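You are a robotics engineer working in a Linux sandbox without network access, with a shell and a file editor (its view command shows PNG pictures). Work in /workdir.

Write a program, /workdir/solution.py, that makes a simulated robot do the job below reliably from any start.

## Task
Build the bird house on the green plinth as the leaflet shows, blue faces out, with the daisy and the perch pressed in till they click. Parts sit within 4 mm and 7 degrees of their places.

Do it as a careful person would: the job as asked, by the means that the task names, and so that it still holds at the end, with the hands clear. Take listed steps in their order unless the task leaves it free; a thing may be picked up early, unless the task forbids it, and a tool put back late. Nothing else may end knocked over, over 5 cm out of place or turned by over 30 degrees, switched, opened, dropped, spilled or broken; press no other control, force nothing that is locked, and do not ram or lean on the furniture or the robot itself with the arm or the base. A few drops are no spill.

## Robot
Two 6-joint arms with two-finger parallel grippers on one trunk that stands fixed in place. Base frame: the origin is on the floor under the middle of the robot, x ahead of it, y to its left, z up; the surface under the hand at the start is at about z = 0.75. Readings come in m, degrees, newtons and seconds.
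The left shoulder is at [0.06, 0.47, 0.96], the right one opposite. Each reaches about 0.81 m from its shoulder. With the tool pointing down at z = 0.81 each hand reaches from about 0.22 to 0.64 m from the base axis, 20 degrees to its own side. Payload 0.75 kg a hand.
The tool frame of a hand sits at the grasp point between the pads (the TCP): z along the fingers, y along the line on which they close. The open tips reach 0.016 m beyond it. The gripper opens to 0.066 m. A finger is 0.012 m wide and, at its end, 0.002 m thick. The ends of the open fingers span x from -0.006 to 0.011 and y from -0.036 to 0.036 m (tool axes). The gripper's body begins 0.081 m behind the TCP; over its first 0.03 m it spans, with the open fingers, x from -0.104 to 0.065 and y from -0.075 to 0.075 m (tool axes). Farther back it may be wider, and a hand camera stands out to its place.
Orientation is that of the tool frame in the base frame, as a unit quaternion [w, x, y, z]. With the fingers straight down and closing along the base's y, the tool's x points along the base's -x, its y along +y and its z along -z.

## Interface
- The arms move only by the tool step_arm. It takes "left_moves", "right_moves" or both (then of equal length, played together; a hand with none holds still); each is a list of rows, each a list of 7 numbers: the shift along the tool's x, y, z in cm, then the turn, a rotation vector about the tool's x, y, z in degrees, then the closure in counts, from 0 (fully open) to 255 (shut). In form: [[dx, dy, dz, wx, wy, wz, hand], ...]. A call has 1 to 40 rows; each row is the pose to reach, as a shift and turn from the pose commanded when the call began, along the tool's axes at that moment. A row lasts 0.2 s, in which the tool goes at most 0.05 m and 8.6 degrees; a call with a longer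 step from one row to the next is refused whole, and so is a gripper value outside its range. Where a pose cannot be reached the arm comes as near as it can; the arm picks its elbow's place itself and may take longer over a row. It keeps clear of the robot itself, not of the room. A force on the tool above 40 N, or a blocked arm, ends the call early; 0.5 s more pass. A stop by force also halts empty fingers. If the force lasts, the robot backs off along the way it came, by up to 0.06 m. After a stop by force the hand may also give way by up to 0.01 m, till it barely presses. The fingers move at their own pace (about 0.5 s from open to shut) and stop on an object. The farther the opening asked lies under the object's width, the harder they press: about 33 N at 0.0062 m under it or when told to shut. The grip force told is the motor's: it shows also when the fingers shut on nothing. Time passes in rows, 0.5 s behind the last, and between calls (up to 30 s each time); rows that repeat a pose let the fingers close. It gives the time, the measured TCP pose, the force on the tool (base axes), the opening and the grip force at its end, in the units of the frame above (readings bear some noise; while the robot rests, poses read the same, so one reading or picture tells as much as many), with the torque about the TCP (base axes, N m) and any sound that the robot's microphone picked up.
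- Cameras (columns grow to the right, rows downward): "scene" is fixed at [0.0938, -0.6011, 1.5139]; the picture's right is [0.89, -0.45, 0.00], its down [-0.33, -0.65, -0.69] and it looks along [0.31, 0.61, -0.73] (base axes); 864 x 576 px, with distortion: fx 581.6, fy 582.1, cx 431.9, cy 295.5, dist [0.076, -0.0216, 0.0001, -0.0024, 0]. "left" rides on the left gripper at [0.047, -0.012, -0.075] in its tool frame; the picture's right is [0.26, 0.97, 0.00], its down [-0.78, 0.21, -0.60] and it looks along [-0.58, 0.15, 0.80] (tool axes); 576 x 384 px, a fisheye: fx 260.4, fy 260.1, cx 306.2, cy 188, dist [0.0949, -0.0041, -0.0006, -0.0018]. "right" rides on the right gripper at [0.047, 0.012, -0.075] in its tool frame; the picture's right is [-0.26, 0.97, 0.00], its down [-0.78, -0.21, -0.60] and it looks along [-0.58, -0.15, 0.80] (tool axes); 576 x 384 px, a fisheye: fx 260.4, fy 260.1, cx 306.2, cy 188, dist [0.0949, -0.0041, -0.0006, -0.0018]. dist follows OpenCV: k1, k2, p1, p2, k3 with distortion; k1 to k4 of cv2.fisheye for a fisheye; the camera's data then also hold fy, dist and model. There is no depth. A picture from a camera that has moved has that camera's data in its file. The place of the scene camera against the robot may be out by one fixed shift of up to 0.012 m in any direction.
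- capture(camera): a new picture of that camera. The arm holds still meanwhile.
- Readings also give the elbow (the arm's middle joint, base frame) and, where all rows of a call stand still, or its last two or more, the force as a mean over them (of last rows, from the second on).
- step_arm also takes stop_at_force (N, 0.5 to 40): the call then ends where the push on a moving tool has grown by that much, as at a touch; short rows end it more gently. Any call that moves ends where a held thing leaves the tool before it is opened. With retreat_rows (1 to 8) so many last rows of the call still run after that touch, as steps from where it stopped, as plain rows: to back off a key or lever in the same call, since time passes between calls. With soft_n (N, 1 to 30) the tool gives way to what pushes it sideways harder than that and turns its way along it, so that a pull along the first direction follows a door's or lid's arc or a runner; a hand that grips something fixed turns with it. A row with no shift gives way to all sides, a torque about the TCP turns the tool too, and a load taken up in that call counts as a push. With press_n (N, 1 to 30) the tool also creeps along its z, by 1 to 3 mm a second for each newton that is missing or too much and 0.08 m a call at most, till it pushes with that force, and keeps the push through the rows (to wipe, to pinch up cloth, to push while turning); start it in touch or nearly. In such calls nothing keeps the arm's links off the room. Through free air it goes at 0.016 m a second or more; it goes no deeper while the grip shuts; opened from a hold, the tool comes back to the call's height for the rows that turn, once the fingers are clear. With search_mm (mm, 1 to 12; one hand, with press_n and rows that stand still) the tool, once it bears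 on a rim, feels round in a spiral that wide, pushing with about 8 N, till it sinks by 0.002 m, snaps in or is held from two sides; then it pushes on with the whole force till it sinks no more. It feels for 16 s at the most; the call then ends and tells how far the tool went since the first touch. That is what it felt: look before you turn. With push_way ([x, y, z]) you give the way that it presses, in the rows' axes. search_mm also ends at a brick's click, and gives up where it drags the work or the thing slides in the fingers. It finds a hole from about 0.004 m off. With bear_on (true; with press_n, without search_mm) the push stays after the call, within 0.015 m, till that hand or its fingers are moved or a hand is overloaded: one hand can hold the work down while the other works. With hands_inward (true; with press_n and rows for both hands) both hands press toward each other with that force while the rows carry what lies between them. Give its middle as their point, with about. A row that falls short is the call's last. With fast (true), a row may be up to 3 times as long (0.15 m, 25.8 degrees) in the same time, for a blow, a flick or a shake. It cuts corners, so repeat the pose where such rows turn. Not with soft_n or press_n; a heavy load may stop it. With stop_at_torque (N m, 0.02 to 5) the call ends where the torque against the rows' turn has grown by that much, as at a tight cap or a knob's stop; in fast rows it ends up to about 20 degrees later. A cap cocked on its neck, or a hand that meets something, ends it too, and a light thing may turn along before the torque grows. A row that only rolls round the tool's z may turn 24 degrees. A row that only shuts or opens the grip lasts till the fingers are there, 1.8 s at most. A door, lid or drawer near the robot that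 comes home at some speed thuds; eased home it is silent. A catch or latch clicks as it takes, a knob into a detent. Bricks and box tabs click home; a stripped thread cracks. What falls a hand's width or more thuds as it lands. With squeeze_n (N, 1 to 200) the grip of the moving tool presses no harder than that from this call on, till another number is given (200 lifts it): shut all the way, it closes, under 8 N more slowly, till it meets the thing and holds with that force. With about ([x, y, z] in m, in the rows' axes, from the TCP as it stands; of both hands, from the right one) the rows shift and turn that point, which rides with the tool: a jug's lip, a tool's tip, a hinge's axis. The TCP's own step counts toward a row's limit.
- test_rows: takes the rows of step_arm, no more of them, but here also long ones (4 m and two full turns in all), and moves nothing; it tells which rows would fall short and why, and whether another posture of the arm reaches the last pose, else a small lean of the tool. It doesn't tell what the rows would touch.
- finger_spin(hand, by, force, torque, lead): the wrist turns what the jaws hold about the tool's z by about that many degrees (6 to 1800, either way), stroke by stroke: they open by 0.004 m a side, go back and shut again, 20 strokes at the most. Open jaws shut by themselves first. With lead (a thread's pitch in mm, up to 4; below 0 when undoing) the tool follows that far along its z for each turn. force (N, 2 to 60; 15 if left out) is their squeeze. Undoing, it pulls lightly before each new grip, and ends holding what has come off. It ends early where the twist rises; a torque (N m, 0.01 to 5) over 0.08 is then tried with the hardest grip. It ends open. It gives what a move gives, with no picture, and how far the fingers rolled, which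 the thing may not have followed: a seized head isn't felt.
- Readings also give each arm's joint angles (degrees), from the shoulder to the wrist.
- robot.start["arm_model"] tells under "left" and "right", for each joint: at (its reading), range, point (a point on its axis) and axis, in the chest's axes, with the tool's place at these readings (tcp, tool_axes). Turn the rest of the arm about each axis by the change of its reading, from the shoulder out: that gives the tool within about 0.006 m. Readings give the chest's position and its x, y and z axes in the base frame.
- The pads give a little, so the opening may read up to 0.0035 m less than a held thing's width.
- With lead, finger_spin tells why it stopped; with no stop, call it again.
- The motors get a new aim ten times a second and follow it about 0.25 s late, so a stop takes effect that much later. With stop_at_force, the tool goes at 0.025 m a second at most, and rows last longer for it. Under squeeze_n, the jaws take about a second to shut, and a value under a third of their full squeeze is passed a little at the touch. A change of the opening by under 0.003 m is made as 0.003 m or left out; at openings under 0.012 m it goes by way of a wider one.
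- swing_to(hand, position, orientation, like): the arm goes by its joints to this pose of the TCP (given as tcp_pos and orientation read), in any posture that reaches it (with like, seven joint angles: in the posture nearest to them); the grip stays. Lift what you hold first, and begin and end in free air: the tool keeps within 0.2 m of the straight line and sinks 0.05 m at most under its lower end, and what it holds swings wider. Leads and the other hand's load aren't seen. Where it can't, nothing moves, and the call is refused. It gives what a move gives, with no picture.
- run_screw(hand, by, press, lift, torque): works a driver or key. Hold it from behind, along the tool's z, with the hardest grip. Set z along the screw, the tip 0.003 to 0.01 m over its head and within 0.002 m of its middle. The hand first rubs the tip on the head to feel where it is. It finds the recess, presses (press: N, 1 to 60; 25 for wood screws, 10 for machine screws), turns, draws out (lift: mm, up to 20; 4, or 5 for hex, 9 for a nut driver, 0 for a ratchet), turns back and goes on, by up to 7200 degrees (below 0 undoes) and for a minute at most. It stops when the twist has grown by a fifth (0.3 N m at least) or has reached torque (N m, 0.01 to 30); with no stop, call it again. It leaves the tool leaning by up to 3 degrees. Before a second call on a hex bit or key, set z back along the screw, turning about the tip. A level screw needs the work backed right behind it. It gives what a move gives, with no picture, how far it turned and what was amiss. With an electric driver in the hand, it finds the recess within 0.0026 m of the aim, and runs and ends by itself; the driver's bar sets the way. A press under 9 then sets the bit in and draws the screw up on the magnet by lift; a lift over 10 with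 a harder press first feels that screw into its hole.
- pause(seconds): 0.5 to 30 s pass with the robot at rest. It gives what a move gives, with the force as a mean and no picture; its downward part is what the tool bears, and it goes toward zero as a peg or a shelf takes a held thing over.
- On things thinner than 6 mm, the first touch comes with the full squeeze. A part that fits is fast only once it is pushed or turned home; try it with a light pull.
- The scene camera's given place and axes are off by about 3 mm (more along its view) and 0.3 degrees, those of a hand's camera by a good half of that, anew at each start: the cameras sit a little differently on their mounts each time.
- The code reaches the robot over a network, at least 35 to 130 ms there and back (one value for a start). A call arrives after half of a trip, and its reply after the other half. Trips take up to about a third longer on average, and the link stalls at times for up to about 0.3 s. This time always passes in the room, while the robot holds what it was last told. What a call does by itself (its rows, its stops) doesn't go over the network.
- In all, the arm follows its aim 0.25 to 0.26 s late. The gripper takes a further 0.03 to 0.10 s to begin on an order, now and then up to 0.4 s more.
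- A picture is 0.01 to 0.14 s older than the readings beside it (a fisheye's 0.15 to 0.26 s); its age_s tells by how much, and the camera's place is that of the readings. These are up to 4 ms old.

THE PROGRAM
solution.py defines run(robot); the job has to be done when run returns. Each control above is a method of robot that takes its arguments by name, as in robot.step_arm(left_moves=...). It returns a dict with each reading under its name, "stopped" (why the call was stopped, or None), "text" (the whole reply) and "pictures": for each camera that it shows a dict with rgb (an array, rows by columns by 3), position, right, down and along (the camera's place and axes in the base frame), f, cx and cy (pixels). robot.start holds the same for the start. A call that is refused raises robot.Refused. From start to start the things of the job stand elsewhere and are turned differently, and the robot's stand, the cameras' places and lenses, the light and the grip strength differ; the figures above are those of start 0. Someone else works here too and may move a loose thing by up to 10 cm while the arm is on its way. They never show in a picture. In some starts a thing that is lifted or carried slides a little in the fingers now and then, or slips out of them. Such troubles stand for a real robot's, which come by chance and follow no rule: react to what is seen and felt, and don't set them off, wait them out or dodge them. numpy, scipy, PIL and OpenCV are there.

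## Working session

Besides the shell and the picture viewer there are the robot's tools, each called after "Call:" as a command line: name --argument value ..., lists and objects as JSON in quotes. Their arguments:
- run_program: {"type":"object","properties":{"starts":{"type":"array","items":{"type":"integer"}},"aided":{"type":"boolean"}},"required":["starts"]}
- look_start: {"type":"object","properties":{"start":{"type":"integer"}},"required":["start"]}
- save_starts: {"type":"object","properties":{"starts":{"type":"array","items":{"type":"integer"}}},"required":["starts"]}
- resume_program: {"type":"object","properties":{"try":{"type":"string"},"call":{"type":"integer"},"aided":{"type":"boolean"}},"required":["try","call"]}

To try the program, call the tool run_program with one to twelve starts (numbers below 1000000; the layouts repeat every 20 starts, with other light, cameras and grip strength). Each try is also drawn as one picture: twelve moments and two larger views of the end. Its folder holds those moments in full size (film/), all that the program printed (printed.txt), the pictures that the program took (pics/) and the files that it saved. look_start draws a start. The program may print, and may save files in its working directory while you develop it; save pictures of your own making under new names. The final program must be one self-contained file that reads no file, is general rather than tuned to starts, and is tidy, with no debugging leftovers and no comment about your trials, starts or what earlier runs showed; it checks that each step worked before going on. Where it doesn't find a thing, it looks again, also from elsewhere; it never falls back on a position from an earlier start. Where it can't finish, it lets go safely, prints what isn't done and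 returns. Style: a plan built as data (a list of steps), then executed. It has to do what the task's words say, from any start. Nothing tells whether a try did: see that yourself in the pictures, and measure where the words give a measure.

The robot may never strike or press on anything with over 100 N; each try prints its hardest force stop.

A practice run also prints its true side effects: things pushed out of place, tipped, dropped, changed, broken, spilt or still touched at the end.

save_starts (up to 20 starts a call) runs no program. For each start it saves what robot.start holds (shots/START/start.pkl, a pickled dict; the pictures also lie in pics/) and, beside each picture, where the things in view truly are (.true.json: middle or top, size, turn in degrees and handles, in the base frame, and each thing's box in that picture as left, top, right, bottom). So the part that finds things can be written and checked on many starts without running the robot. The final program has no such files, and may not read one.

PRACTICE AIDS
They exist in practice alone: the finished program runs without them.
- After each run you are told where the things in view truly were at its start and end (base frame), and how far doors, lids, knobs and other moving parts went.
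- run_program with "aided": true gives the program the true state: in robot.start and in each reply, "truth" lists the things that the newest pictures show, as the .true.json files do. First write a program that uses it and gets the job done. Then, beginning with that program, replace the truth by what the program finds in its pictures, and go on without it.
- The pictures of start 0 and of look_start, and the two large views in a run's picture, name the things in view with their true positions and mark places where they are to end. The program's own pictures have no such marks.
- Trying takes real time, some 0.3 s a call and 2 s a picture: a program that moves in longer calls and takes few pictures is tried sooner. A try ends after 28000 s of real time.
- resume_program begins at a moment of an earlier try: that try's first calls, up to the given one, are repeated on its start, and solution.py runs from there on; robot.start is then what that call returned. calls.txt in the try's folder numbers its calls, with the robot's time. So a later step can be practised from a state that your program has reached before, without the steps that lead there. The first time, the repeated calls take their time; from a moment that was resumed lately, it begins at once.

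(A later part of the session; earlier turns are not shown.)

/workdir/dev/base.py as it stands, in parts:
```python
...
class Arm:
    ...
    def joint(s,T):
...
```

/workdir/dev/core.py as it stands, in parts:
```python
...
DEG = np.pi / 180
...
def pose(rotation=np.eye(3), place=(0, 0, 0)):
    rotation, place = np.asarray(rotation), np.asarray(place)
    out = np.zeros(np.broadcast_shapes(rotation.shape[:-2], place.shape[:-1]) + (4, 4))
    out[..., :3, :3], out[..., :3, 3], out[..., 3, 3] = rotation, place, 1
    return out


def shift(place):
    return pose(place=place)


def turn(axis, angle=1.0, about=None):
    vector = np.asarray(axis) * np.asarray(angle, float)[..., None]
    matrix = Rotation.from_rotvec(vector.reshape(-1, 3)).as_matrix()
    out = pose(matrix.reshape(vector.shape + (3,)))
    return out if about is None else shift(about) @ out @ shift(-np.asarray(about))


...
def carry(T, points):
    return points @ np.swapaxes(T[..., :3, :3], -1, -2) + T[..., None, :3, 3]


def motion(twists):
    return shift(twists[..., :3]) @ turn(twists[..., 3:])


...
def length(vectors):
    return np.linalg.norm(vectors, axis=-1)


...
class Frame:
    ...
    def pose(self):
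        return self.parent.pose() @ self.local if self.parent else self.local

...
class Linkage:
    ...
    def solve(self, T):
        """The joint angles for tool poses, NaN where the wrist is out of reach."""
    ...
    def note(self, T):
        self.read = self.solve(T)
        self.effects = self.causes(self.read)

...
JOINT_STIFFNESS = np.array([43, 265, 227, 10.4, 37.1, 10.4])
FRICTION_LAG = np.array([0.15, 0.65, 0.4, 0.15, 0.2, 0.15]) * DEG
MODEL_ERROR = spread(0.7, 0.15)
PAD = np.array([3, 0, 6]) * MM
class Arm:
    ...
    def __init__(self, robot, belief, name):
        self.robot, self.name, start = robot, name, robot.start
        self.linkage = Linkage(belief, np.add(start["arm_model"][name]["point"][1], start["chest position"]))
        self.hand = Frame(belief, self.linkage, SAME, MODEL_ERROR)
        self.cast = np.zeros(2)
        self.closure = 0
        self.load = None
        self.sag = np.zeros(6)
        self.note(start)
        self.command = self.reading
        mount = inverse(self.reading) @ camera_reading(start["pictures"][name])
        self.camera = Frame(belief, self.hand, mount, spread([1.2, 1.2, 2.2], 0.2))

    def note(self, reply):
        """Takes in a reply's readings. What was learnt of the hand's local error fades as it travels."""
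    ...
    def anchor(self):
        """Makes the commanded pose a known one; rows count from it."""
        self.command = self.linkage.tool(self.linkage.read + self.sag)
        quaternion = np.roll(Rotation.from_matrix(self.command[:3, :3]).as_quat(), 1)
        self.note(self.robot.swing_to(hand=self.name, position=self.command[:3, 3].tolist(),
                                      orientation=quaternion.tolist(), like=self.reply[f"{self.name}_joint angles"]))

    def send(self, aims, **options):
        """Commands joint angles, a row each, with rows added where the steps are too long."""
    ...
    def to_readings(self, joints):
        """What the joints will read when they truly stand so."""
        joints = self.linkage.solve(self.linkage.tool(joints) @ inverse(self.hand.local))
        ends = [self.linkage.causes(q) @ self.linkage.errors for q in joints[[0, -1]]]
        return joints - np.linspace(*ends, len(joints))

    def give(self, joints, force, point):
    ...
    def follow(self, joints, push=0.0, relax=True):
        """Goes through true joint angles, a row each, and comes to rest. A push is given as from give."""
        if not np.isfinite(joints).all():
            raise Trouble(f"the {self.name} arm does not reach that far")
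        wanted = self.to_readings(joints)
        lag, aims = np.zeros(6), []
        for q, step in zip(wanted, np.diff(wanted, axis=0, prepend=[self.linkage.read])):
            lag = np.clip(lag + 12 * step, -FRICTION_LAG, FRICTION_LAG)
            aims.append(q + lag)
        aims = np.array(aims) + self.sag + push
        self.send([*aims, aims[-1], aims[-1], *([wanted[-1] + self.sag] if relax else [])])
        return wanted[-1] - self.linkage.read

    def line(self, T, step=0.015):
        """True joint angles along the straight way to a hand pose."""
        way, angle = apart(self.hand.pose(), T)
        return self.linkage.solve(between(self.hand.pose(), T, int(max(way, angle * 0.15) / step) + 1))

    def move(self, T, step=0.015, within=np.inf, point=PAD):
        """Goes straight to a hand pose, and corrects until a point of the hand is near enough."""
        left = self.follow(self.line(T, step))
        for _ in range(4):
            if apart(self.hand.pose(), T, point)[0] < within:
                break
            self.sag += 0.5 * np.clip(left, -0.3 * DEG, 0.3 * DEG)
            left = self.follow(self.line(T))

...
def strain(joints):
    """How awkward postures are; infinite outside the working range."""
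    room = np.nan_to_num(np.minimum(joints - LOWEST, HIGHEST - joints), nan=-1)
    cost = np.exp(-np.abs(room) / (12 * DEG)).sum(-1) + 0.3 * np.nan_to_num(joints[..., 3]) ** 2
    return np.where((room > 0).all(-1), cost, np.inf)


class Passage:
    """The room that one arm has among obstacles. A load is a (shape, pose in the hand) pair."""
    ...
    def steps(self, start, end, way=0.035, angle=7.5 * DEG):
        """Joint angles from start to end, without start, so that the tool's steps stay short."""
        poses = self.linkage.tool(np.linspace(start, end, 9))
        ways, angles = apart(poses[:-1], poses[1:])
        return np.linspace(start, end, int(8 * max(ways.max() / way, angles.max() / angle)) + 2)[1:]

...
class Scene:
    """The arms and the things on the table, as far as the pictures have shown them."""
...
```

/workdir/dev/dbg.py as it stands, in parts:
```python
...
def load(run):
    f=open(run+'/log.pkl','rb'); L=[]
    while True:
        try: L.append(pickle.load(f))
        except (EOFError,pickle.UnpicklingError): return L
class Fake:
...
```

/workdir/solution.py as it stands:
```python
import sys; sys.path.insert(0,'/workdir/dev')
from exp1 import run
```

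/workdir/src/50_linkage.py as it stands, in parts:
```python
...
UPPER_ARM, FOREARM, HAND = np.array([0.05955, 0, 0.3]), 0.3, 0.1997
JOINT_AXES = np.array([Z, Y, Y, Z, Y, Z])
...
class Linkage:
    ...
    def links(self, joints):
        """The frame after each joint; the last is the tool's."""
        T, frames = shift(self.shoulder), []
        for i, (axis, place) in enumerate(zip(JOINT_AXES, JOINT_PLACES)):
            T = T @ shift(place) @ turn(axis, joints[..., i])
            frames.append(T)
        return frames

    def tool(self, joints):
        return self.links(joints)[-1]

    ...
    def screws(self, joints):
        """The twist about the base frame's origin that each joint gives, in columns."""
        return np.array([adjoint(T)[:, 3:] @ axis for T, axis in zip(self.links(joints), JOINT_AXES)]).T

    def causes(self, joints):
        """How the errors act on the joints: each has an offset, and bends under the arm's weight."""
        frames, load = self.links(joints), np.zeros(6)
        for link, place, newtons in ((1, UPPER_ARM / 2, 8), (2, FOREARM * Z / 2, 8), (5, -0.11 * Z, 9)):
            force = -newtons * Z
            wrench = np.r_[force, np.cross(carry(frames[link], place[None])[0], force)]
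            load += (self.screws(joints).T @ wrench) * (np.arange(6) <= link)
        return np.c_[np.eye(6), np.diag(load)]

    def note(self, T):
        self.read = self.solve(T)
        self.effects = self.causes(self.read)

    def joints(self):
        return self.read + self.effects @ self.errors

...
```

```bash
cd /workdir; cat src/65_planning.py src/70_scene.py dev/dbg.py dev/exp1.py build.py; cat runs/010_start0/out.txt | head -60
```

```text
# ---------------------------------------------------------------------------------- clear passages

FAR = 0.03
TABLE = Shape(500).block(rectangle(700, 0, 1100, 2400), 600, TABLE_HEIGHT / MM).done()
PEDESTAL = Shape(200).block(rectangle(-15, 0, 150, 150), -400, -20).done()


def clearance(movers, obstacles):
    """The least gap, up to FAR, between (shape, stack of poses) pairs and (shape, pose) pairs."""
    count = max(len(poses) for _, poses in movers)
    gaps = np.full(count, FAR)
    for (shape, poses), (obstacle, T) in product(movers, obstacles):
        relative = np.broadcast_to(inverse(T) @ poses, (count, 4, 4))
        coarse = max(0, shape.spacing - 6) * 0.4 * MM
        rough = obstacle.distance(carry(relative, shape.middle[None]))[:, 0] - shape.radius - coarse
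        near = np.nonzero((rough < gaps) & (gaps > -2 * MM))[0]
        for part in np.array_split(near, len(near) // 200 + 1):
            points = carry(relative[part], shape.skin)
            close = length(points - obstacle.middle) < obstacle.radius + FAR
            distances = np.full(close.shape, FAR + coarse)
            distances[close] = obstacle.distance(points[close])
            gaps[part] = np.minimum(gaps[part], distances.min(1, initial=np.inf) - coarse)
    return gaps


def strain(joints):
    """How awkward postures are; infinite outside the working range."""
    room = np.nan_to_num(np.minimum(joints - LOWEST, HIGHEST - joints), nan=-1)
    cost = np.exp(-np.abs(room) / (12 * DEG)).sum(-1) + 0.3 * np.nan_to_num(joints[..., 3]) ** 2
    return np.where((room > 0).all(-1), cost, np.inf)


class Passage:
    """The room that one arm has among obstacles. A load is a (shape, pose in the hand) pair."""

    def __init__(self, arm, obstacles, opening, load=None):
        self.linkage, self.obstacles, self.opening, self.load = arm.linkage, obstacles, opening, load

    def gaps(self, joints):
        gaps = np.full(len(joints), -np.inf)
        able = np.isfinite(joints).all(1)
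        if able.any():
            *hand, wrist, lower, upper = self.linkage.pieces(joints[able], self.opening)
            if self.load:
                hand.append((self.load[0], hand[0][1] @ self.load[1]))
            own = [lower, upper, (PEDESTAL, shift(self.linkage.shoulder))]
            gaps[able] = np.minimum(clearance([*hand, wrist, lower], self.obstacles), clearance(hand, own))
        return gaps

    def steps(self, start, end, way=0.035, angle=7.5 * DEG):
        """Joint angles from start to end, without start, so that the tool's steps stay short."""
        poses = self.linkage.tool(np.linspace(start, end, 9))
        ways, angles = apart(poses[:-1], poses[1:])
        return np.linspace(start, end, int(8 * max(ways.max() / way, angles.max() / angle)) + 2)[1:]

    def route(self, start, end, dice, margin=0.018):
        """A clear way in joint space, straight or by way of one or two other postures."""
        ends = self.gaps(np.array([start, end]))

        def clear(*corners):
            joints = np.concatenate([self.steps(a, b, 0.015, 4 * DEG) for a, b in zip(corners, corners[1:])])
            near = [gap - 2 * MM + 0.03 * length(joints - q) for gap, q in zip(ends, (start, end))]
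            return (self.gaps(joints) > np.minimum(margin, np.minimum(*near))).all()

        def detours(q, scatter):
            lifted = self.linkage.solve(shift(np.outer([0.05, 0.1, 0.16], Z)) @ self.linkage.tool(q))
            joints = np.r_[lifted, q + dice.normal(size=(60, 6)) * scatter * DEG]
            joints = joints[np.isfinite(strain(joints))]
            return joints[self.gaps(joints) > margin]

        def corners():
            yield start, end
            for scatter in (15, 30, 50):
                middles = np.r_[detours((start + end) / 2, scatter), detours(start, scatter), detours(end, scatter)]
                middles = middles[np.argsort(length(middles - start) + length(middles - end))]
                from_start, to_end = [], []
                for q in middles[:40]:
                    leaves, arrives = clear(start, q), clear(q, end)
                    if leaves and arrives:
                        yield start, q, end
                    from_start += [q] * int(leaves)
                    to_end += [q] * int(arrives)
                yield from ((start, a, b, end) for a, b in product(from_start[:6], to_end[:6]))

        for way in corners():
            if clear(*way):
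                return np.concatenate([self.steps(a, b) for a, b in zip(way, way[1:])])
        return None
# --------------------------------------------------------------------------------------- the scene

class Thing(Frame):
    def __init__(self, belief, kind):
        super().__init__(belief)
        self.kind, self.shape = kind, SHAPES[kind]
        self.known = False

    def put(self, parent, T, deviations, axes=None):
        super().put(parent, T, deviations, axes)
        self.known = True

    def middle(self):
        return carry(self.pose(), self.shape.middle[None])[0]


class Scene:
    """The arms and the things on the table, as far as the pictures have shown them."""

    def __init__(self, robot):
        self.robot, self.belief = robot, Belief()
        self.arms = [Arm(robot, self.belief, name) for name in ("left", "right")]
        self.things = []
        self.dice = np.random.default_rng(0)

    def add(self, kind):
        self.things.append(Thing(self.belief, kind))
        return self.things[-1]

    def snap(self, arm):
        return View(self.robot.capture(camera=arm.name)["pictures"][arm.name], arm.cast)

    def screens(self, arm, thing):
        """Everything that may hide a thing from an arm's camera."""
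        eye = inverse(arm.camera.pose())
        screens = [(other.shape, eye @ other.pose(), -0.3 * MM) for other in self.things
                   if other.known and other is not thing]
        for owner in self.arms:
            pieces = owner.pieces()
            screens += [(shape, eye @ T, 1.5 * MM) for shape, T in (pieces[1:3] if owner is arm else pieces)]
        return screens

    def track(self, view, arm, thing):
        """Fits a thing near where it is expected; the filter learns from a good fit."""
        expected, _, covariance = self.belief.relation(arm.camera, thing)
        screens = self.screens(arm, thing)
        points = view.outline(thing.shape, expected, screens, gap=8)[0]
        if len(points) < 8:
            return None
        covariance = covariance + np.diag(spread(0.02, 0.01) ** 2)
        guesses = expected @ motion(self.dice.multivariate_normal(np.zeros(6), covariance, 1500))
        pixels = view.project(carry(guesses[:40], points))
        blur = np.percentile(length(pixels.std(0)), 80)
        starts = [expected] + (view.shortlist(thing.shape, guesses, screens, 4) if blur > 2.5 else [])
        reaches = (5, 3.5, 2.5, 2) if blur > 1.2 else (3, 2)
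        match = max((view.fit(thing.shape, M, expected, covariance, screens, reaches) for M in starts),
                    key=lambda m: m.score)
        if match.good:
            self.belief.update(arm.camera, thing, match.pose, match.information, match.gradient)
        return match
import pickle, numpy as np, cv2
from core import *
np.set_printoptions(precision=2,suppress=True,linewidth=200)
def load(run):
    f=open(run+'/log.pkl','rb'); L=[]
    while True:
        try: L.append(pickle.load(f))
        except (EOFError,pickle.UnpicklingError): return L
class Fake:
    def __init__(s,start): s.start=start
def wire(im,view,shape,M,col,sc):
    for pl in shape.solids:
        V=[]
        from itertools import combinations
        n=len(pl)
        if n>16: continue
        for c in combinations(range(n),3):
            A=pl[list(c),:3]
            if abs(np.linalg.det(A))>1e-4:
                p=np.linalg.solve(A,-pl[list(c),3])
                if (pl[:,:3]@p+pl[:,3]).max()<1e-6: V.append((p,set(np.nonzero(abs(pl[:,:3]@p+pl[:,3])<1e-6)[0])))
        for (p,a),(q,b) in combinations(V,2):
            if len(a&b)>=2:
                P=carry(M,np.linspace(p,q,30))
                if P[:,2].min()>-0.02: cv2.polylines(im,[np.int32(((view.project(P)+.5)*sc-.5)*8)],False,col,1,cv2.LINE_AA,3)
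def overlay(scene,view,arm,sc=2,things=None,hands=False):
    im=cv2.resize(np.uint8(view.rgb[...,::-1]),None,fx=sc,fy=sc,interpolation=cv2.INTER_CUBIC)
    eye=inverse(arm.camera.pose())
    for t in things or scene.things:
        if not t.known: continue
        M=eye@t.pose(); P,_=view.outline(t.shape,M,scene.screens(arm,t),gap=3)
        for u in view.project(carry(M,P)): cv2.circle(im,tuple(np.int32(((u+.5)*sc-.5)*8).tolist()),5,(0,0,255),-1,cv2.LINE_AA,3)
    if hands:
        for a in scene.arms:
            for sh,T in (a.pieces()[1:3] if a is arm else a.pieces()): wire(im,view,sh,eye@T,(0,255,0),sc)
    return im
def P(x,y,z,yaw): return shift([x,y,z])@turn(Z,yaw*DEG)
def setup0(scene):
    flat=spread([1,1,.05],[.02,.02,.5])
    def add(k,par,T,s): t=scene.add(k); t.put(par,T,s); return t
    pl=add('plinth',None,P(.429,.044,.75,-77),flat); bl=add('left board',None,P(.423,.336,.75,-84),flat); br=add('right board',None,P(.432,-.233,.75,-90),flat)
    for (x,y),yaw in zip(POST_RACK,(0,90,0,-90)): add('post',bl,bl.pose()@P(x*MM,y*MM,.013,yaw),spread(.3,.7))
    for (x,y),k in zip(PANEL_RACK,('wall','wall','drilled gable','plain gable')): add(k,bl,bl.pose()@P(x*MM,y*MM,.013,0),spread(.5,[2.5,.2,.5]))
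    for x,y in FENCE_RACK: add('fence',br,br.pose()@P(x*MM,y*MM,.013,0),spread(.5,[2.5,.2,.5]))
    add('roof',br,P(.452,-.173,.759,-90),flat); add('daisy',br,P(.364,-.285,.759,-90),flat*[1,1,1,1,1,20])
    add('perch',br,P(.351,-.373,.767,79)@turn(X,90*DEG)@shift([0,0,-.0245]),spread(1,[1,1,0.1]))
def replay(L,scene,cb):
    for i,(n,kw,r) in enumerate(L):
        if 'left_tcp_pos' in r and i:
            for a in scene.arms: a.note(r)
        for a in scene.arms:
            if a.name in r['pictures']: cb(i,a,View(r['pictures'][a.name],a.cast),r['pictures'][a.name])
from dbg import *
class Log:
    def __init__(s,robot): s.robot=robot; s.start=robot.start; s.Refused=robot.Refused; s.f=open('log.pkl','wb'); pickle.dump(('start',{},robot.start),s.f)
    def __getattr__(s,n):
        def f(**kw):
            r=getattr(s.robot,n)(**kw); pickle.dump((n,kw,r),s.f); s.f.flush(); return r
        return f
def run(robot):
    robot=Log(robot); sc=Scene(robot); rng=np.random.default_rng(0); out=open('out.txt','w'); data=[]
    for a,sg in zip(sc.arms,(1,-1)):
        r0=a.reading; a.anchor(); print('anchor',twist(inverse(r0)@a.reading)*[1e3,1e3,1e3,57,57,57],file=out)
        for i in range(14):
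            while True:
                T=shift([rng.uniform(.25,.45),sg*rng.uniform(.12,.3),rng.uniform(1.0,1.08)])@turn(rng.normal(size=3)*[.4,.4,.8])@turn(Y,np.pi); q=a.linkage.solve(T)
                if strain(q)<2: break
            way=Passage(a,[],a.opening).steps(a.joints(),q); d=np.sign(q-a.joints()); e=a.follow(way); data.append((a.name,q,d,e,a.sag.copy()))
            s=f'{a.name[0]} {d.astype(int)} {e/DEG} {apart(a.hand.pose(),T)[0]*1e3:.1f}'
            T2=shift([0,0,-0.02])@T; a.move(T2,step=0.005); s+=f' | down {(a.hand.pose()[:3,3]-T2[:3,3])*1e3}'
            sag=a.sag.copy()
            for k in range(3):
                left=a.to_readings(a.linkage.solve(T2)[None])[0]-a.linkage.read; a.sag+=0.5*np.clip(left,-.3*DEG,.3*DEG); a.follow(a.line(T2)); s+=f' {apart(a.hand.pose(),T2)[0]*1e3:.1f}'
            a.sag=sag
            print(s,file=out)
    for n in ('left','right'):
        D_=[x for x in data if x[0]==n]; d=np.array([x[2] for x in D_]); e=np.array([x[3] for x in D_])/DEG
        c=np.array([np.linalg.lstsq(np.c_[d[:,j],np.ones(len(d))],e[:,j],rcond=None)[0] for j in range(6)]); print(n,'h',c[:,0]+FRICTION_LAG/DEG,'sag',c[:,1],'sd',(e-d*c[:,0]-c[:,1]).std(0))
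#!/usr/bin/env python3
# build.py            -> dev/core.py only
# build.py final      -> solution.py = core
# build.py dev NAME   -> solution.py = stub that runs dev/NAME.py
import sys, glob
text = "\n\n".join(open(f).read().strip("\n") + "\n" for f in sorted(glob.glob("/workdir/src/*.py")))
open("/workdir/dev/core.py", "w").write(text)
if sys.argv[1:] == ["final"]:
    open("/workdir/solution.py", "w").write(text)
elif sys.argv[1:2] == ["dev"]:
    open("/workdir/solution.py", "w").write(f"import sys; sys.path.insert(0,'/workdir/dev')\nfrom {sys.argv[2]} import run\n")
print(text.count("\n"), "lines")
anchor [-0.12 -0.33  1.99 -0.23  0.23  0.  ]
l [ 1  1  1  1 -1 -1] [ 0.27 -0.85 -0.55  0.2  -0.16  0.12] 10.2 | down [-1.79  1.54 -4.88] 3.8 3.1 2.9
l [ 1 -1  1 -1 -1  1] [ 0.14 -0.4  -0.37 -0.21  0.04  0.4 ] 5.4 | down [ 0.07  0.79 -8.09] 3.3 2.9 2.1
l [-1  1 -1  1  1 -1] [ 0.18 -0.77 -0.87 -0.11 -0.2   0.08] 12.7 | down [ -1.98   0.55 -11.47] 9.5 8.5 4.0
l [-1  1  1  1  1 -1] [-0.17 -0.84 -0.36  0.18  0.21 -0.32] 7.2 | down [-0.94  1.52 -8.37] 6.5 4.8 1.7
l [ 1 -1  1 -1 -1  1] [-0.07 -0.53 -0.56 -0.    0.11 -0.1 ] 7.4 | down [-0.88 -0.06 -4.18] 4.4 3.7 2.0
l [-1  1 -1  1  1 -1] [-0.03 -0.73 -0.44  0.01 -0.27 -0.25] 7.5 | down [-0.19  0.09 -3.81] 3.9 4.7 4.6
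l [-1 -1  1  1  1 -1] [ 0.07 -0.9  -0.62  0.39  0.32 -0.01] 8.7 | down [-1.27 -0.31 -6.52] 4.4 3.4 2.3
l [ 1 -1  1 -1 -1 -1] [-0.02 -0.73 -0.63 -0.43  0.04 -0.02] 9.4 | down [-0.96  1.38 -2.43] 2.9 2.5 1.1
l [-1 -1  1  1 -1  1] [ 0.12 -0.48  0.01 -0.22 -0.26  0.32] 2.8 | down [-0.2   0.62 -1.97] 1.5 2.1 1.1
l [-1  1 -1  1  1  1] [ 0.46 -0.82 -0.75  0.05 -0.1   0.31] 10.5 | down [-2.32  1.55 -5.83] 6.0 3.7 2.4
l [ 1  1 -1 -1  1  1] [-0.26 -1.04 -0.56  0.03  0.2  -0.24] 10.5 | down [ 0.69  2.17 -4.86] 4.4 3.6 2.6
l [ 1 -1  1 -1 -1  1] [-0.11  0.04 -0.27 -0.33 -0.16 -0.19] 2.8 | down [-0.6   0.72 -5.01] 2.3 2.0 0.6
l [-1  1 -1  1  1 -1] [ 0.09 -0.9  -0.27 -0.02 -0.19  0.19] 6.4 | down [-0.93  0.69 -6.59] 5.7 3.2 2.8
l [-1  1  1  1 -1  1] [ 0.12 -1.1  -0.34  0.08  0.04 -0.08] 9.4 | down [ 0.12  1.77 -4.18] 3.8 4.0 4.3
anchor [-0.02  0.42  1.7   0.23  0.11  0.  ]
r [ 1 -1  1 -1  1  1] [-0.22 -0.66 -0.01 -0.14 -0.08 -0.15] 3.8 | down [-1.15 -0.03 -3.19] 2.8 1.6 0.9
r [-1 -1  1  1 -1 -1] [ 0.13 -0.19 -0.7  -0.06  0.25  0.15] 5.3 | down [-1.3  -0.14 -7.35] 4.2 2.3 2.3
r [-1  1 -1  1  1  1] [-0.14 -0.83 -0.33  0.3  -0.32 -0.05] 7.9 | down [ 1.04 -0.85 -6.88] 5.6 3.0 3.3
r [-1  1 -1  1  1 -1] [ 0.19 -1.21  0.04  0.03 -0.28  0.04] 10.0 | down [ -0.02  -0.14 -10.86] 10.3 8.9 6.6
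r [-1  1 -1  1  1 -1] [-0.11 -1.07 -0.27 -0.25  0.06 -0.32] 8.9 | down [  0.36  -1.11 -10.07] 8.7 8.2 7.9
r [ 1 -1  1 -1 -1  1] [ 0.08 -0.74 -0.43  0.04  0.03  0.  ] 6.7 | down [-2.1  -2.21 -8.15] 5.1 2.7 0.4
r [ 1  1 -1  1  1 -1] [-0.03 -0.73 -0.79 -0.1   0.26  0.1 ] 8.5 | down [-0.99 -1.89 -5.49] 4.9 3.5 2.5
r [-1  1 -1 -1  1  1] [ 0.02 -0.   -1.88  0.2   0.37 -0.09] 10.9 | down [-0.46 -0.17 -8.88] 8.7 8.5 8.2
r [-1 -1  1 -1 -1 -1] [ 0.08 -0.3  -0.8  -0.14  0.28  0.09] 6.3 | down [-1.37 -0.44 -1.76] 2.2 1.3 1.6
r [-1  1 -1  1  1  1] [ 0.22 -0.57 -1.08  0.43  0.34  0.05] 10.1 | down [ 0.54 -0.77 -3.54] 4.8 3.4 2.7
r [ 1 -1  1 -1 -1  1] [-0.05 -0.93 -0.7   0.09  0.33  0.13] 10.7 | down [-0.32 -1.08 -8.73] 7.4 5.2 2.2
r [ 1  1 -1 -1 -1 -1] [-0.12 -0.78 -0.52  0.03  0.04 -0.02] 9.7 | down [-0.64 -0.51 -3.1 ] 5.3 5.5 5.4
r [-1 -1 -1  1  1  1] [-0.07 -1.18  0.15 -0.03 -0.45 -0.06] 8.8 | down [ 0.81 -0.59 -9.16] 8.5 5.8 4.1
r [-1  1 -1 -1  1  1] [-0.06 -0.67 -0.49 -0.04  0.05 -0.17] 7.4 | down [ -0.55  -0.72 -12.57] 10.7 8.3 5.9
```

View /workdir/start0/pics/000_scene.png

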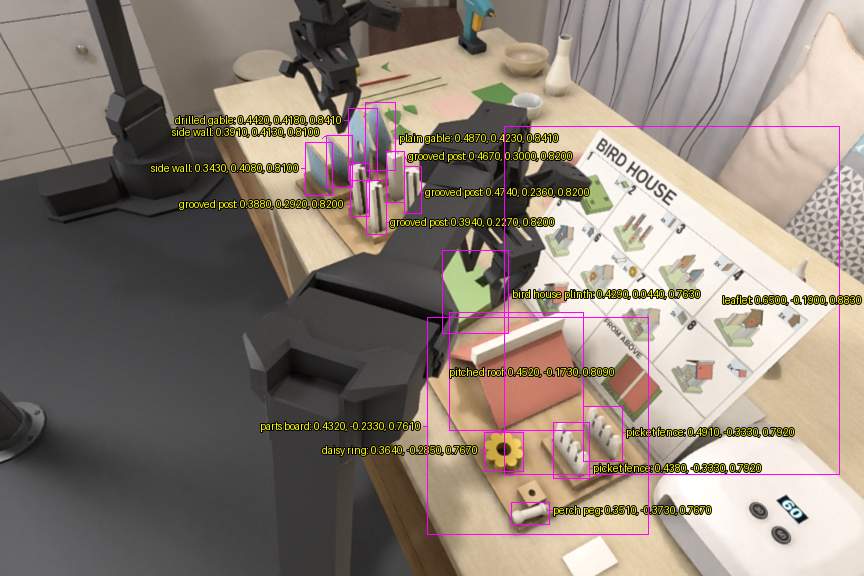

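```bash
cd /workdir; cat tmp/lay.py; ls shots/0 shots/0/pics runs/010_start0; python3 -c "
import json; d=json.load(open('shots/0/pics/000_scene.true.json')); print(json.dumps(d)[:1500])"
```

```text
import cv2, numpy as np, json
for i in range(20):
    T={}
    c=json.load(open(f'shots/{i}/pics/000_scene.json'))
    print(i,c['position'],c['along'],c['f'])
    for cam in ('scene','left','right'):
        for t in json.load(open(f'shots/{i}/pics/000_{cam}.true.json'))['things']:
            T[(t['name'],tuple(t['centre']))]=t
    print('   ',' | '.join(f"{t['name'].split()[0][:3]}{t['name'].split()[-1][:4]} {t['centre'][0]:.3f},{t['centre'][1]:.3f},{t['centre'][2]:.3f} {t.get('yaw','-')}/{t.get('tilt','-')}" for k,t in T.items()))
runs/010_start0:
calls.txt
film
film.png
log.pkl
out.txt
pics
printed.txt
solution.py

shots/0:
pics
start.pkl

shots/0/pics:
000_left.json
000_left.png
000_left.true.json
000_right.json
000_right.png
000_right.true.json
000_scene.json
000_scene.png
000_scene.true.json
{"time_s": 0.0, "things": [{"name": "bird house plinth", "centre": [0.429, 0.044, 0.763], "size": [0.19, 0.17, 0.026], "yaw": -77.0, "tilt": 0, "foot_top_z": [0.75, 0.776], "box": [442, 250, 508, 333]}, {"name": "grooved post", "centre": [0.388, 0.292, 0.82], "size": [0.022, 0.022, 0.115], "yaw": -84.0, "tilt": 0, "foot_top_z": [0.763, 0.878], "box": [350, 163, 369, 216]}, {"name": "grooved post", "centre": [0.467, 0.3, 0.82], "size": [0.022, 0.022, 0.115], "yaw": 6.0, "tilt": 0, "foot_top_z": [0.763, 0.878], "box": [386, 151, 404, 202]}, {"name": "grooved post", "centre": [0.394, 0.227, 0.82], "size": [0.022, 0.022, 0.115], "yaw": -84.0, "tilt": 0, "foot_top_z": [0.763, 0.878], "box": [366, 180, 386, 234]}, {"name": "grooved post", "centre": [0.474, 0.236, 0.82], "size": [0.022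, 0.022, 0.115], "yaw": -174.0, "tilt": 0, "foot_top_z": [0.763, 0.878], "box": [404, 166, 421, 213]}, {"name": "side wall", "centre": [0.343, 0.408, 0.81], "size": [0.086, 0.095, 0.006], "yaw": -84.0, "tilt": 90, "foot_top_z": [0.763, 0.858], "box": [305, 142, 332, 195]}, {"name": "side wall", "centre": [0.391, 0.413, 0.81], "size": [0.086, 0.095, 0.006], "yaw": -84.0, "tilt": 90, "foot_top_z": [0.763, 0.858], "box": [326, 135, 352, 187]}, {"name": "drilled gable", "centre": [0.442, 0.418, 0.841], "size": [0.122, 0.156, 0.006], "yaw": -84.0, "tilt": 87, "foot_top_z": [0.763, 0.92], "box": [348, 108, 377, 180]}, {"name": "plain gable", "centre": [0.487, 0.423, 0.841], "size": [0.122, 0.156, 0.006], "ya
```

```bash
cd /workdir; cat > tmp/t4.py <<'E'
import cv2, numpy as np, json
ims=[]
for i in range(20):
    c=json.load(open(f'shots/{i}/pics/000_scene.json')); im=cv2.imread(f'shots/{i}/pics/000_scene.png')
    xs=np.arange(0.7,0.05,-0.004); ys=np.arange(0.62,-0.62,-0.004)
    P=np.stack(np.broadcast_arrays(xs[:,None],ys[None],0.75),-1).reshape(-1,3)
    R=np.array([c['right'],c['down'],c['along']]); Q=(P-c['position'])@R.T
    u,_=cv2.projectPoints(Q,np.zeros(3),np.zeros(3),np.array([[c['f'],0,c['cx']],[0,c.get('fy',c['f']),c['cy']],[0,0,1]]),np.array(c['dist']))
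    o=cv2.remap(im,np.float32(u.reshape(len(xs),len(ys),2)),None,cv2.INTER_LINEAR)
    T={}
    for cam in ('scene','left','right'):
        for t in json.load(open(f'shots/{i}/pics/000_{cam}.true.json'))['things']: T.setdefault(t['name'],set()).add((*t['centre'][:2],t.get('yaw')))
    for x in (0.2,0.3,0.4): cv2.line(o,(0,int((0.7-x)/.004)),(400,int((0.7-x)/.004)),(0,0,255),1)
    cv2.putText(o,str(i),(3,14),0,.5,(0,255,255),1)
    print(i,T['bird house plinth'],sorted(T['parts board']))
    ims.append(o)
cv2.imwrite('tmp/o.png',np.vstack([np.hstack(ims[k:k+4]) for k in range(0,20,4)]))
E
python3 tmp/t4.py
```

```text
0 {(0.429, 0.044, -77.0)} [(0.432, -0.233, -90.0)]
1 {(0.43, -0.088, 176.0)} [(0.412, -0.385, -91.0)]
2 {(0.402, 0.054, 110.0)} [(0.415, -0.235, -90.0)]
3 {(0.495, 0.05, -90.0)} [(0.479, -0.238, -91.0)]
4 {(0.395, -0.1, -90.0)} [(0.372, -0.379, -92.0)]
5 {(0.406, 0.062, -96.0)} [(0.406, -0.233, -86.0), (0.408, 0.36, -91.0)]
6 {(0.489, -0.01, -87.0)} [(0.462, 0.267, -95.0), (0.469, -0.333, -94.0)]
7 {(0.442, 0.062, -88.0)} [(0.417, -0.223, -91.0)]
8 {(0.377, 0.002, -93.0)} [(0.353, -0.272, -86.0)]
9 {(0.423, 0.058, -88.0)} [(0.392, 0.335, -93.0), (0.43, -0.222, -91.0)]
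10 {(0.404, 0.037, -85.0)} [(0.399, 0.34, -84.0), (0.415, -0.235, -90.0)]
11 {(0.393, -0.009, -12.0)} [(0.398, 0.286, -95.0), (0.415, -0.285, -90.0)]
12 {(0.437, 0.018, -92.0)} [(0.386, 0.297, -86.0), (0.402, -0.271, -96.0)]
13 {(0.329, 0.1, 174.0)} [(0.35, -0.177, -86.0)]
14 {(0.392, -0.037, -94.0)} [(0.335, 0.249, -84.0), (0.365, -0.323, -90.0)]
15 {(0.395, 0.05, -90.0)} [(0.349, -0.222, -85.0), (0.357, 0.338, -76.0)]
16 {(0.372, -0.053, 9.0)} [(0.34, -0.333, -90.0)]
17 {(0.316, -0.023, -91.0)} [(0.365, -0.285, -90.0)]
18 {(0.348, -0.109, 88.0)} [(0.4, -0.386, -92.0)]
19 {(0.367, 0.108, -94.0)} [(0.354, -0.161, -90.0)]
```

View /workdir/tmp/o.png

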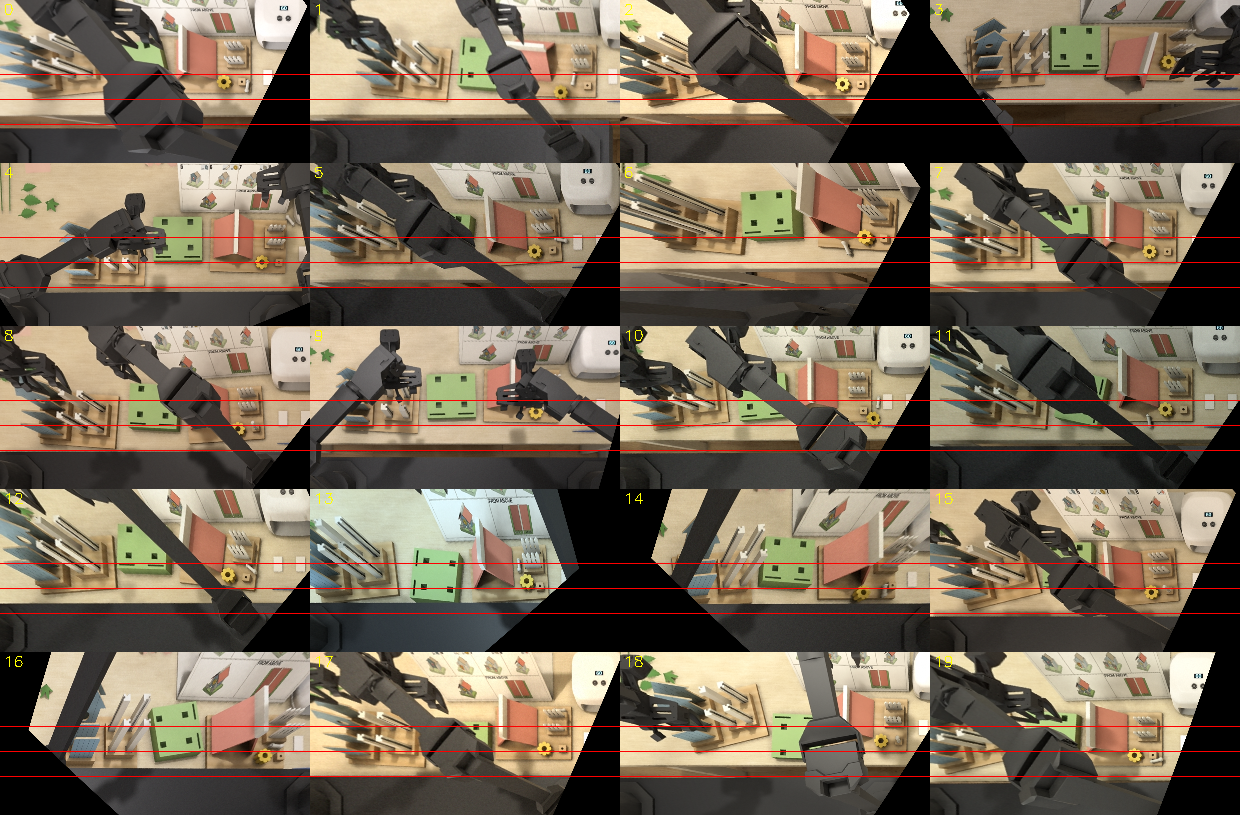

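```bash
cd /workdir
cat > tmp/t5.py <<'E'
import sys; sys.path.insert(0,'dev')
from dbg import *
rows=[]
for run in ('runs/010_start0','runs/010_start21'):
    L=load(run); sc=Scene(Fake(L[0][2])); cmd={}
    for n,kw,r in L[1:]:
        for a in sc.arms:
            before=a.linkage.read.copy(); a.note(r)
            if n=='swing_to' and kw['hand']==a.name: cmd[a.name]=pose(Rotation.from_quat(np.roll(kw['orientation'],-1)).as_matrix(),kw['position'])
            if n=='step_arm' and a.name+'_moves' in kw:
                m=np.array(kw[a.name+'_moves']); T=cmd[a.name]@motion(np.c_[m[:,:3]/100,m[:,3:6]*DEG]); cmd[a.name]=T[-1]
                q=a.linkage.solve(T)
                if len(q)>5 and length(q[-1]-q[-2])<2*DEG and length(a.linkage.read-before)>15*DEG:
                    rows.append((q[-2]-a.linkage.read,np.sign(a.linkage.read-before),np.diag(a.linkage.effects[:,6:]),a.linkage.read.copy()))
e,d,l,q=map(np.array,zip(*rows)); e/=DEG; print(len(e))
for j in range(6):
    for name,A in (('const',np.c_[d[:,j],np.ones(len(d))]),('load',np.c_[d[:,j],l[:,j]]),('both',np.c_[d[:,j],l[:,j],np.ones(len(d))]),('fl',np.c_[d[:,j],l[:,j],d[:,j]*abs(l[:,j])])):
        c=np.linalg.lstsq(A,e[:,j],rcond=None)[0]; print(j,name,c.round(3),(e[:,j]-A@c).std().round(3),end=' | ')
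    print('load',l[:,j].min().round(2),l[:,j].max().round(2))
E
python3 tmp/t5.py; python3 - <<'E'
import pickle,numpy as np
P=np.array([[pickle.load(open(f'/workdir/shots/{i}/start.pkl','rb'))[n+'_tcp_pos'] for n in('left','right')] for i in range(20)]); print(P.min(0),P.max(0))
E
```

```text
56
0 const [0.11 0.02] 0.13 | 0 load [0.1 0. ] 0.13 | 0 both [0.11 0.   0.02] 0.13 | 0 fl [0.1 0.  0. ] 0.13 | load 0.0 0.0
1 const [ 0.5  -0.72] 0.26 | 1 load [ 0.65 -0.13] 0.225 | 1 both [ 0.62 -0.11 -0.11] 0.224 | 1 fl [ 0.27 -0.14  0.07] 0.206 | load 2.01 8.26
2 const [ 0.4  -0.47] 0.317 | 2 load [ 0.4  -0.12] 0.316 | 2 both [ 0.4  -0.14  0.06] 0.316 | 2 fl [ 0.79 -0.12 -0.1 ] 0.315 | load 3.47 4.19
3 const [ 0.23 -0.02] 0.176 | 3 load [ 0.12 -0.63] 0.125 | 3 both [ 0.12 -0.63 -0.01] 0.125 | 3 fl [ 0.11 -0.57  0.09] 0.125 | load -0.46 0.53
4 const [0.15 0.03] 0.196 | 4 load [ 0.12 -0.32] 0.187 | 4 both [ 0.12 -0.33  0.03] 0.187 | 4 fl [ 0.13 -0.34 -0.04] 0.187 | load -0.35 0.29
5 const [0.16 0.01] 0.167 | 5 load [0.16 0.  ] 0.167 | 5 both [0.16 0.   0.01] 0.167 | 5 fl [0.16 0.   0.  ] 0.167 | load -0.0 0.0
[[ 0.2702 -0.0146  0.9838]
 [ 0.2744 -0.4209  0.967 ]] [[ 0.3811  0.7224  1.0928]
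 [ 0.4425 -0.0665  1.0706]]
```

```bash
cd /workdir; python3 - <<'E'
import re
def sub(f,a,b):
    s=open(f).read(); assert s.count(a)==1,(f,a,s.count(a)); open(f,'w').write(s.replace(a,b))
f='src/50_linkage.py'
sub(f,'''    def causes(self, joints):
        """How the errors act on the joints: each has an offset, and bends under the arm's weight."""
        frames, load = self.links(joints), np.zeros(6)
        for link, place, newtons in ((1, UPPER_ARM / 2, 8), (2, FOREARM * Z / 2, 8), (5, -0.11 * Z, 9)):
            force = -newtons * Z
            wrench = np.r_[force, np.cross(carry(frames[link], place[None])[0], force)]
            load += (self.screws(joints).T @ wrench) * (np.arange(6) <= link)
        return np.c_[np.eye(6), np.diag(load)]

    def note(self, T):
        self.read = self.solve(T)
        self.effects = self.causes(self.read)
''','''    def weight(self, joints):
        """The torque that the arm's weight puts on each joint."""
        frames, torques = self.links(joints), np.zeros(np.shape(joints))
        for link, place, newtons in ((1, UPPER_ARM / 2, 8), (2, FOREARM * Z / 2, 8), (5, -0.11 * Z, 9)):
            centre = carry(frames[link], place[None])[..., 0, :]
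            for i, T in enumerate(frames[:link + 1]):
                torques[..., i] += (np.cross(centre - T[..., :3, 3], -newtons * Z) * (T[..., :3, :3] @ JOINT_AXES[i])).sum(-1)
        return torques

    def excess(self, joints):
        """How far the joints stand beyond their readings: each has an offset, and bends under weight."""
        return self.errors[:6] + self.errors[6:] * self.weight(joints)

    def note(self, T):
        self.read = self.solve(T)
        self.effects = np.c_[np.eye(6), np.diag(self.weight(self.read))]
''')
f='src/60_arm.py'
sub(f,'''FRICTION_LAG = np.array([0.15, 0.65, 0.4, 0.15, 0.2, 0.15]) * DEG
''','''FRICTION_LAG = np.array([0.11, 0.58, 0.38, 0.12, 0.12, 0.16]) * DEG
SAG_PER_TORQUE = np.array([0, 0.13, 0.12, 0.63, 0.32, 0]) * DEG
''')
sub(f,'self.sag = np.zeros(6)','self.trim = np.zeros(6)')
sub(f,'self.linkage.tool(self.linkage.read + self.sag)','self.linkage.tool(self.holding(self.linkage.read))')
sub(f,'''        ends = [self.linkage.causes(q) @ self.linkage.errors for q in joints[[0, -1]]]
        return joints - np.linspace(*ends, len(joints))
''','''        return joints - self.linkage.excess(joints - self.linkage.excess(joints))

    def holding(self, readings):
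        """The command that holds the joints at these readings."""
        return readings - SAG_PER_TORQUE * self.linkage.weight(readings) + self.trim
''')
sub(f,'''            aims.append(q + lag)
        aims = np.array(aims) + self.sag + push
        self.send([*aims, aims[-1], aims[-1], *([wanted[-1] + self.sag] if relax else [])])
''','''            aims.append(self.holding(q) + lag)
        aims = np.array(aims) + push
        self.send([*aims, aims[-1], aims[-1], *([self.holding(wanted[-1])] if relax else [])])
''')
sub(f,'self.sag += 0.5 * np.clip(left, -0.3 * DEG, 0.3 * DEG)','self.trim += 0.7 * np.clip(left, -0.4 * DEG, 0.4 * DEG)')
E
cat > dev/exp1.py <<'E'
from dbg import *
def run(robot):
    robot=Log(robot); sc=Scene(robot); rng=np.random.default_rng(0); out=open('out.txt','w'); data=[]
    for a,sg in zip(sc.arms,(1,-1)):
        a.anchor(); E=[]
        for i in range(12):
            while True:
                T=shift([rng.uniform(.3,.45),sg*rng.uniform(.12,.3),rng.uniform(1.02,1.08)])@turn(rng.normal(size=3)*[.4,.4,.8])@turn(Y,np.pi); q=a.linkage.solve(T)
                if strain(q)<2: break
            a.trim*=0
            way=Passage(a,[],a.opening).steps(a.joints(),q); d=np.sign(q-a.joints()); e=a.follow(way)
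            err=lambda T:(carry(a.hand.pose(),PAD[None])-carry(T,PAD[None]))[0]*1e3
            r=[length(err(T))]; s=f'{a.name[0]} {e/DEG} {r[0]:.1f}'
            T2=shift([0,0,-0.02])@T; left=a.follow(a.line(T2,.005)); s+=f' | down {left/DEG} {err(T2)}'; r.append(length(err(T2)))
            for k in range(4):
                a.trim+=0.7*np.clip(left,-.4*DEG,.4*DEG); left=a.follow(a.line(T2)); r.append(length(err(T2))); s+=f' {r[-1]:.1f}'
            T3=shift([0,0,-0.008])@T2; left=a.follow(a.line(T3,.003)); s+=f' | {err(T3)}'; r.append(length(err(T3)))
            print(s,file=out); E.append(r)
        print(np.mean(E,0),np.max(E,0))
E
cat >> dev/dbg.py <<'E'
class Log:
    def __init__(s,robot): s.robot=robot; s.start=robot.start; s.Refused=robot.Refused; s.f=open('log.pkl','wb'); pickle.dump(('start',{},robot.start),s.f); s.n=0
    def __getattr__(s,n):
        def f(**kw):
            r=getattr(s.robot,n)(**kw); s.n+=1; pickle.dump((n,kw,r),s.f); s.f.flush(); return r
        return f
E
./build.py dev exp1
```

```text
991 lines
```

Call:
run_program --starts '[0]' --aided true

```text
start 0: the program ran to its end; ended at 305 s after 170 calls; force stops 0; side effects: none; picture: runs/011_start0/film.png
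truly, at the start (base frame, m): bird house plinth middle [0.429, 0.044, 0.763], turned -77.0 degrees; grooved post middle [0.388, 0.292, 0.82], turned -84.0 degrees; grooved post middle [0.467, 0.3, 0.82], turned 6.0 degrees; grooved post middle [0.394, 0.227, 0.82], turned -84.0 degrees; grooved post middle [0.474, 0.236, 0.82], turned -174.0 degrees; side wall middle [0.343, 0.408, 0.81], turned -84.0 degrees; side wall middle [0.391, 0.413, 0.81], turned -84.0 degrees; drilled gable middle [0.442, 0.418, 0.841], turned -84.0 degrees; plain gable middle [0.487, 0.423, 0.841], turned -84.0 degrees; picket fence middle [0.438, -0.333, 0.792], turned -90.0 degrees; picket fence middle [0.491, -0.333, 0.792], turned -90.0 degrees; pitched roof middle [0.452, -0.173, 0.809], turned -90.0 degrees; daisy ring middle [0.364, -0.285, 0.767], turned -90.0 degrees; perch peg middle [0.351, -0.373, 0.767], turned 79.0 degrees; parts board middle [0.432, -0.233, 0.761], turned -90.0 degrees; leaflet middle [0.65, -0.19, 0.883], turned -90.0 degrees
truly, at the end (base frame, m): bird house plinth middle [0.429, 0.044, 0.763], turned -77.0 degrees; grooved post middle [0.388, 0.292, 0.82], turned -84.0 degrees; grooved post middle [0.467, 0.3, 0.82], turned 6.0 degrees; grooved post middle [0.394, 0.227, 0.82], turned -84.0 degrees; grooved post middle [0.474, 0.236, 0.82], turned -174.0 degrees; side wall middle [0.343, 0.408, 0.81], turned -84.0 degrees; side wall middle [0.391, 0.413, 0.81], turned -84.0 degrees; drilled gable middle [0.442, 0.418, 0.841], turned -84.0 degrees; plain gable middle [0.487, 0.423, 0.841], turned -84.0 degrees; picket fence middle [0.438, -0.333, 0.792], turned -90.0 degrees; picket fence middle [0.491, -0.333, 0.792], turned -90.0 degrees;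 pitched roof middle [0.452, -0.173, 0.809], turned -90.0 degrees; daisy ring middle [0.364, -0.285, 0.767], turned -90.0 degrees; perch peg middle [0.351, -0.373, 0.767], turned 79.0 degrees; parts board middle [0.423, 0.336, 0.765], turned -84.0 degrees; leaflet middle [0.65, -0.19, 0.883], turned -90.0 degrees
[1.69 1.26 1.02 1.02 1.34 1.06 1.65] [2.95 2.8  1.75 3.43 2.65 2.7  2.94]
[1.4  1.7  1.03 1.32 1.11 1.25 1.45] [2.26 4.69 2.95 2.84 2.07 2.34 2.78]
```

```bash
cd /workdir; cat runs/011_start0/out.txt | cut -c1-200
```

```text
l [ 0.21  0.15 -0.09  0.04 -0.14  0.08] 2.0 | down [ 0.1  -0.04  0.14 -0.   -0.02  0.23] [-0.13 -0.98  0.44] 0.4 0.5 0.9 0.6 | [0.55 1.16 1.34]
l [ 0.25  0.02  0.   -0.15  0.24  0.47] 1.3 | down [ 0.09 -0.02 -0.05  0.04  0.11  0.  ] [-0.2  -0.61 -0.32] 0.7 0.2 1.4 0.3 | [1.   0.4  1.28]
l [ 0.06 -0.59  1.17  0.12 -0.7   0.31] 2.8 | down [-0.06 -0.21 -0.19  0.1   0.19  0.06] [ 0.37 -0.04 -2.77] 1.4 0.6 2.1 1.9 | [-0.18  0.85  2.21]
l [ 0.2   0.22 -0.22  0.    0.26  0.02] 1.3 | down [ 0.05  0.32 -0.11 -0.05 -0.18 -0.03] [-0.85  0.82  2.  ] 1.0 0.6 1.1 1.7 | [ 0.84 -1.09  0.9 ]
l [ 0.06 -0.28 -0.13 -0.03  0.46  0.19] 3.0 | down [ 0.09  0.17 -0.26 -0.24  0.17  0.32] [-0.49  0.54 -0.34] 1.6 1.6 0.8 1.1 | [-0.39 -0.06  0.96]
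l [-0.04  0.32 -0.41  0.07  0.12  0.05] 1.3 | down [-0.05  0.18 -0.17  0.05  0.02 -0.08] [-0.37  0.59  0.6 ] 0.2 0.5 0.7 0.7 | [-0.56 -1.63  2.39]
l [ 0.02  0.03 -0.11 -0.09  0.06 -0.15] 0.2 | down [ 0.09 -0.01  0.23 -0.1  -0.29 -0.1 ] [-0.37 -0.3   1.36] 0.9 0.7 0.7 0.5 | [-0.18  0.6   1.06]
l [-0.14 -0.01 -0.3   0.    0.05 -0.07] 2.0 | down [ 0.01 -0.2   0.22  0.13 -0.18 -0.12] [ 0.13 -0.63 -0.09] 1.6 1.2 0.4 0.7 | [-0.71 -0.43 -0.71]
l [-0.07  0.32 -0.26 -0.    0.03 -0.18] 1.4 | down [ 0.11 -0.1   0.11  0.12 -0.09  0.2 ] [-0.32 -0.99  0.19] 1.8 3.4 1.3 1.1 | [0.83 0.03 1.86]
l [ 0.2  -0.1  -0.05 -0.13  0.13  0.07] 1.6 | down [ 0.15  0.23 -0.33 -0.11  0.14 -0.1 ] [-1.09  0.25  0.08] 1.1 1.3 1.9 0.6 | [-0.13 -0.96  0.58]
l [-0.11  0.27 -0.27  0.01 -0.22 -0.08] 2.2 | down [-0.01  0.1  -0.05  0.09  0.06 -0.15] [-0.18 -0.14  0.55] 0.4 0.6 2.7 0.8 | [ 0.02 -0.32 -0.55]
l [-0.15  0.33 -0.21  0.21  0.01  0.04] 1.2 | down [-0.15  0.07 -0.18  0.17 -0.38 -0.14] [-1.56  0.11 -0.28] 1.1 1.0 2.2 2.7 | [-1.74 -0.58 -1.21]
r [-0.01 -0.28  0.36  0.06 -0.09 -0.11] 1.4 | down [-0.04 -0.08  0.24 -0.07 -0.08  0.12] [0.64 0.52 0.71] 0.5 1.4 0.7 0.8 | [-1.11  0.35  1.  ]
r [ 0.02 -0.41  0.38 -0.04 -0.23 -0.19] 1.5 | down [-0.02 -0.04  0.08 -0.22 -0.01  0.  ] [0.16 0.72 0.66] 0.3 1.8 0.5 0.5 | [ 0.17 -0.3   0.82]
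r [-0.11 -0.08  0.25 -0.04 -0.18 -0.12] 1.1 | down [-0.01  0.13 -0.12 -0.02  0.07 -0.06] [-0.4  -0.09  0.23] 0.8 2.7 0.8 2.1 | [0.61 0.22 1.72]
r [ 0.45 -0.01 -0.13 -0.38 -0.09  0.36] 2.3 | down [ 0.05  0.08  0.1   0.46  0.01 -0.64] [ 0.62 -1.28  0.6 ] 3.0 1.3 1.9 1.1 | [-1.5   0.03  0.51]
r [ 0.08 -0.04 -0.06  0.    0.41 -0.03] 1.4 | down [ 0.07 -0.33  0.41 -0.08 -0.13 -0.01] [0.98 1.07 0.1 ] 0.4 0.4 1.0 1.1 | [-1.36 -1.98 -1.4 ]
r [-0.18  0.23 -0.31  0.06  0.25 -0.26] 1.1 | down [-0.11 -0.02 -0.18  0.15  0.13 -0.21] [-0.27 -0.05 -1.06] 1.2 0.6 1.3 1.3 | [-0.59  1.17  0.24]
r [ 0.14 -0.01 -0.09 -0.14  0.04  0.29] 0.8 | down [-0.03 -0.08 -0.09 -0.01  0.17  0.22] [ 0.14  0.35 -0.97] 0.7 0.9 1.8 0.7 | [-0.87 -0.96  0.33]
r [-0.08  0.25 -0.09  0.02  0.05 -0.15] 1.8 | down [ 0.13 -0.   -0.58  0.14  0.27 -0.02] [ 0.17 -1.86 -3.07] 1.2 1.4 0.4 2.3 | [ 0.8  -0.23  0.72]
r [ 0.15  0.18 -0.12  0.03  0.06  0.22] 1.4 | down [ 0.02 -0.12 -0.76  0.08  0.61  0.15] [-0.07 -0.11 -4.68] 2.6 1.5 1.7 2.3 | [-1.07 -0.01 -0.58]
r [ 0.04  0.09 -0.07 -0.13 -0.01  0.16] 0.5 | down [-0.19 -0.11  0.11  0.29 -0.07 -0.26] [0.24 0.37 0.01] 1.0 0.6 0.9 0.8 | [ 0.08 -0.51  0.41]
r [-0.15  0.25 -0.23 -0.01  0.06 -0.25] 1.5 | down [ 0.05  0.15 -0.16 -0.13  0.15 -0.04] [-0.29 -0.07  0.19] 0.5 0.4 0.2 0.1 | [-0.27 -0.99 -0.43]
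r [ 0.17  0.17 -0.01 -0.04  0.08 -0.04] 2.0 | down [ 0.04 -0.09 -0.53  0.02  0.4   0.26] [ 0.31 -0.3  -3.59] 0.2 2.8 2.1 1.9 | [1.95 0.34 0.41]
```

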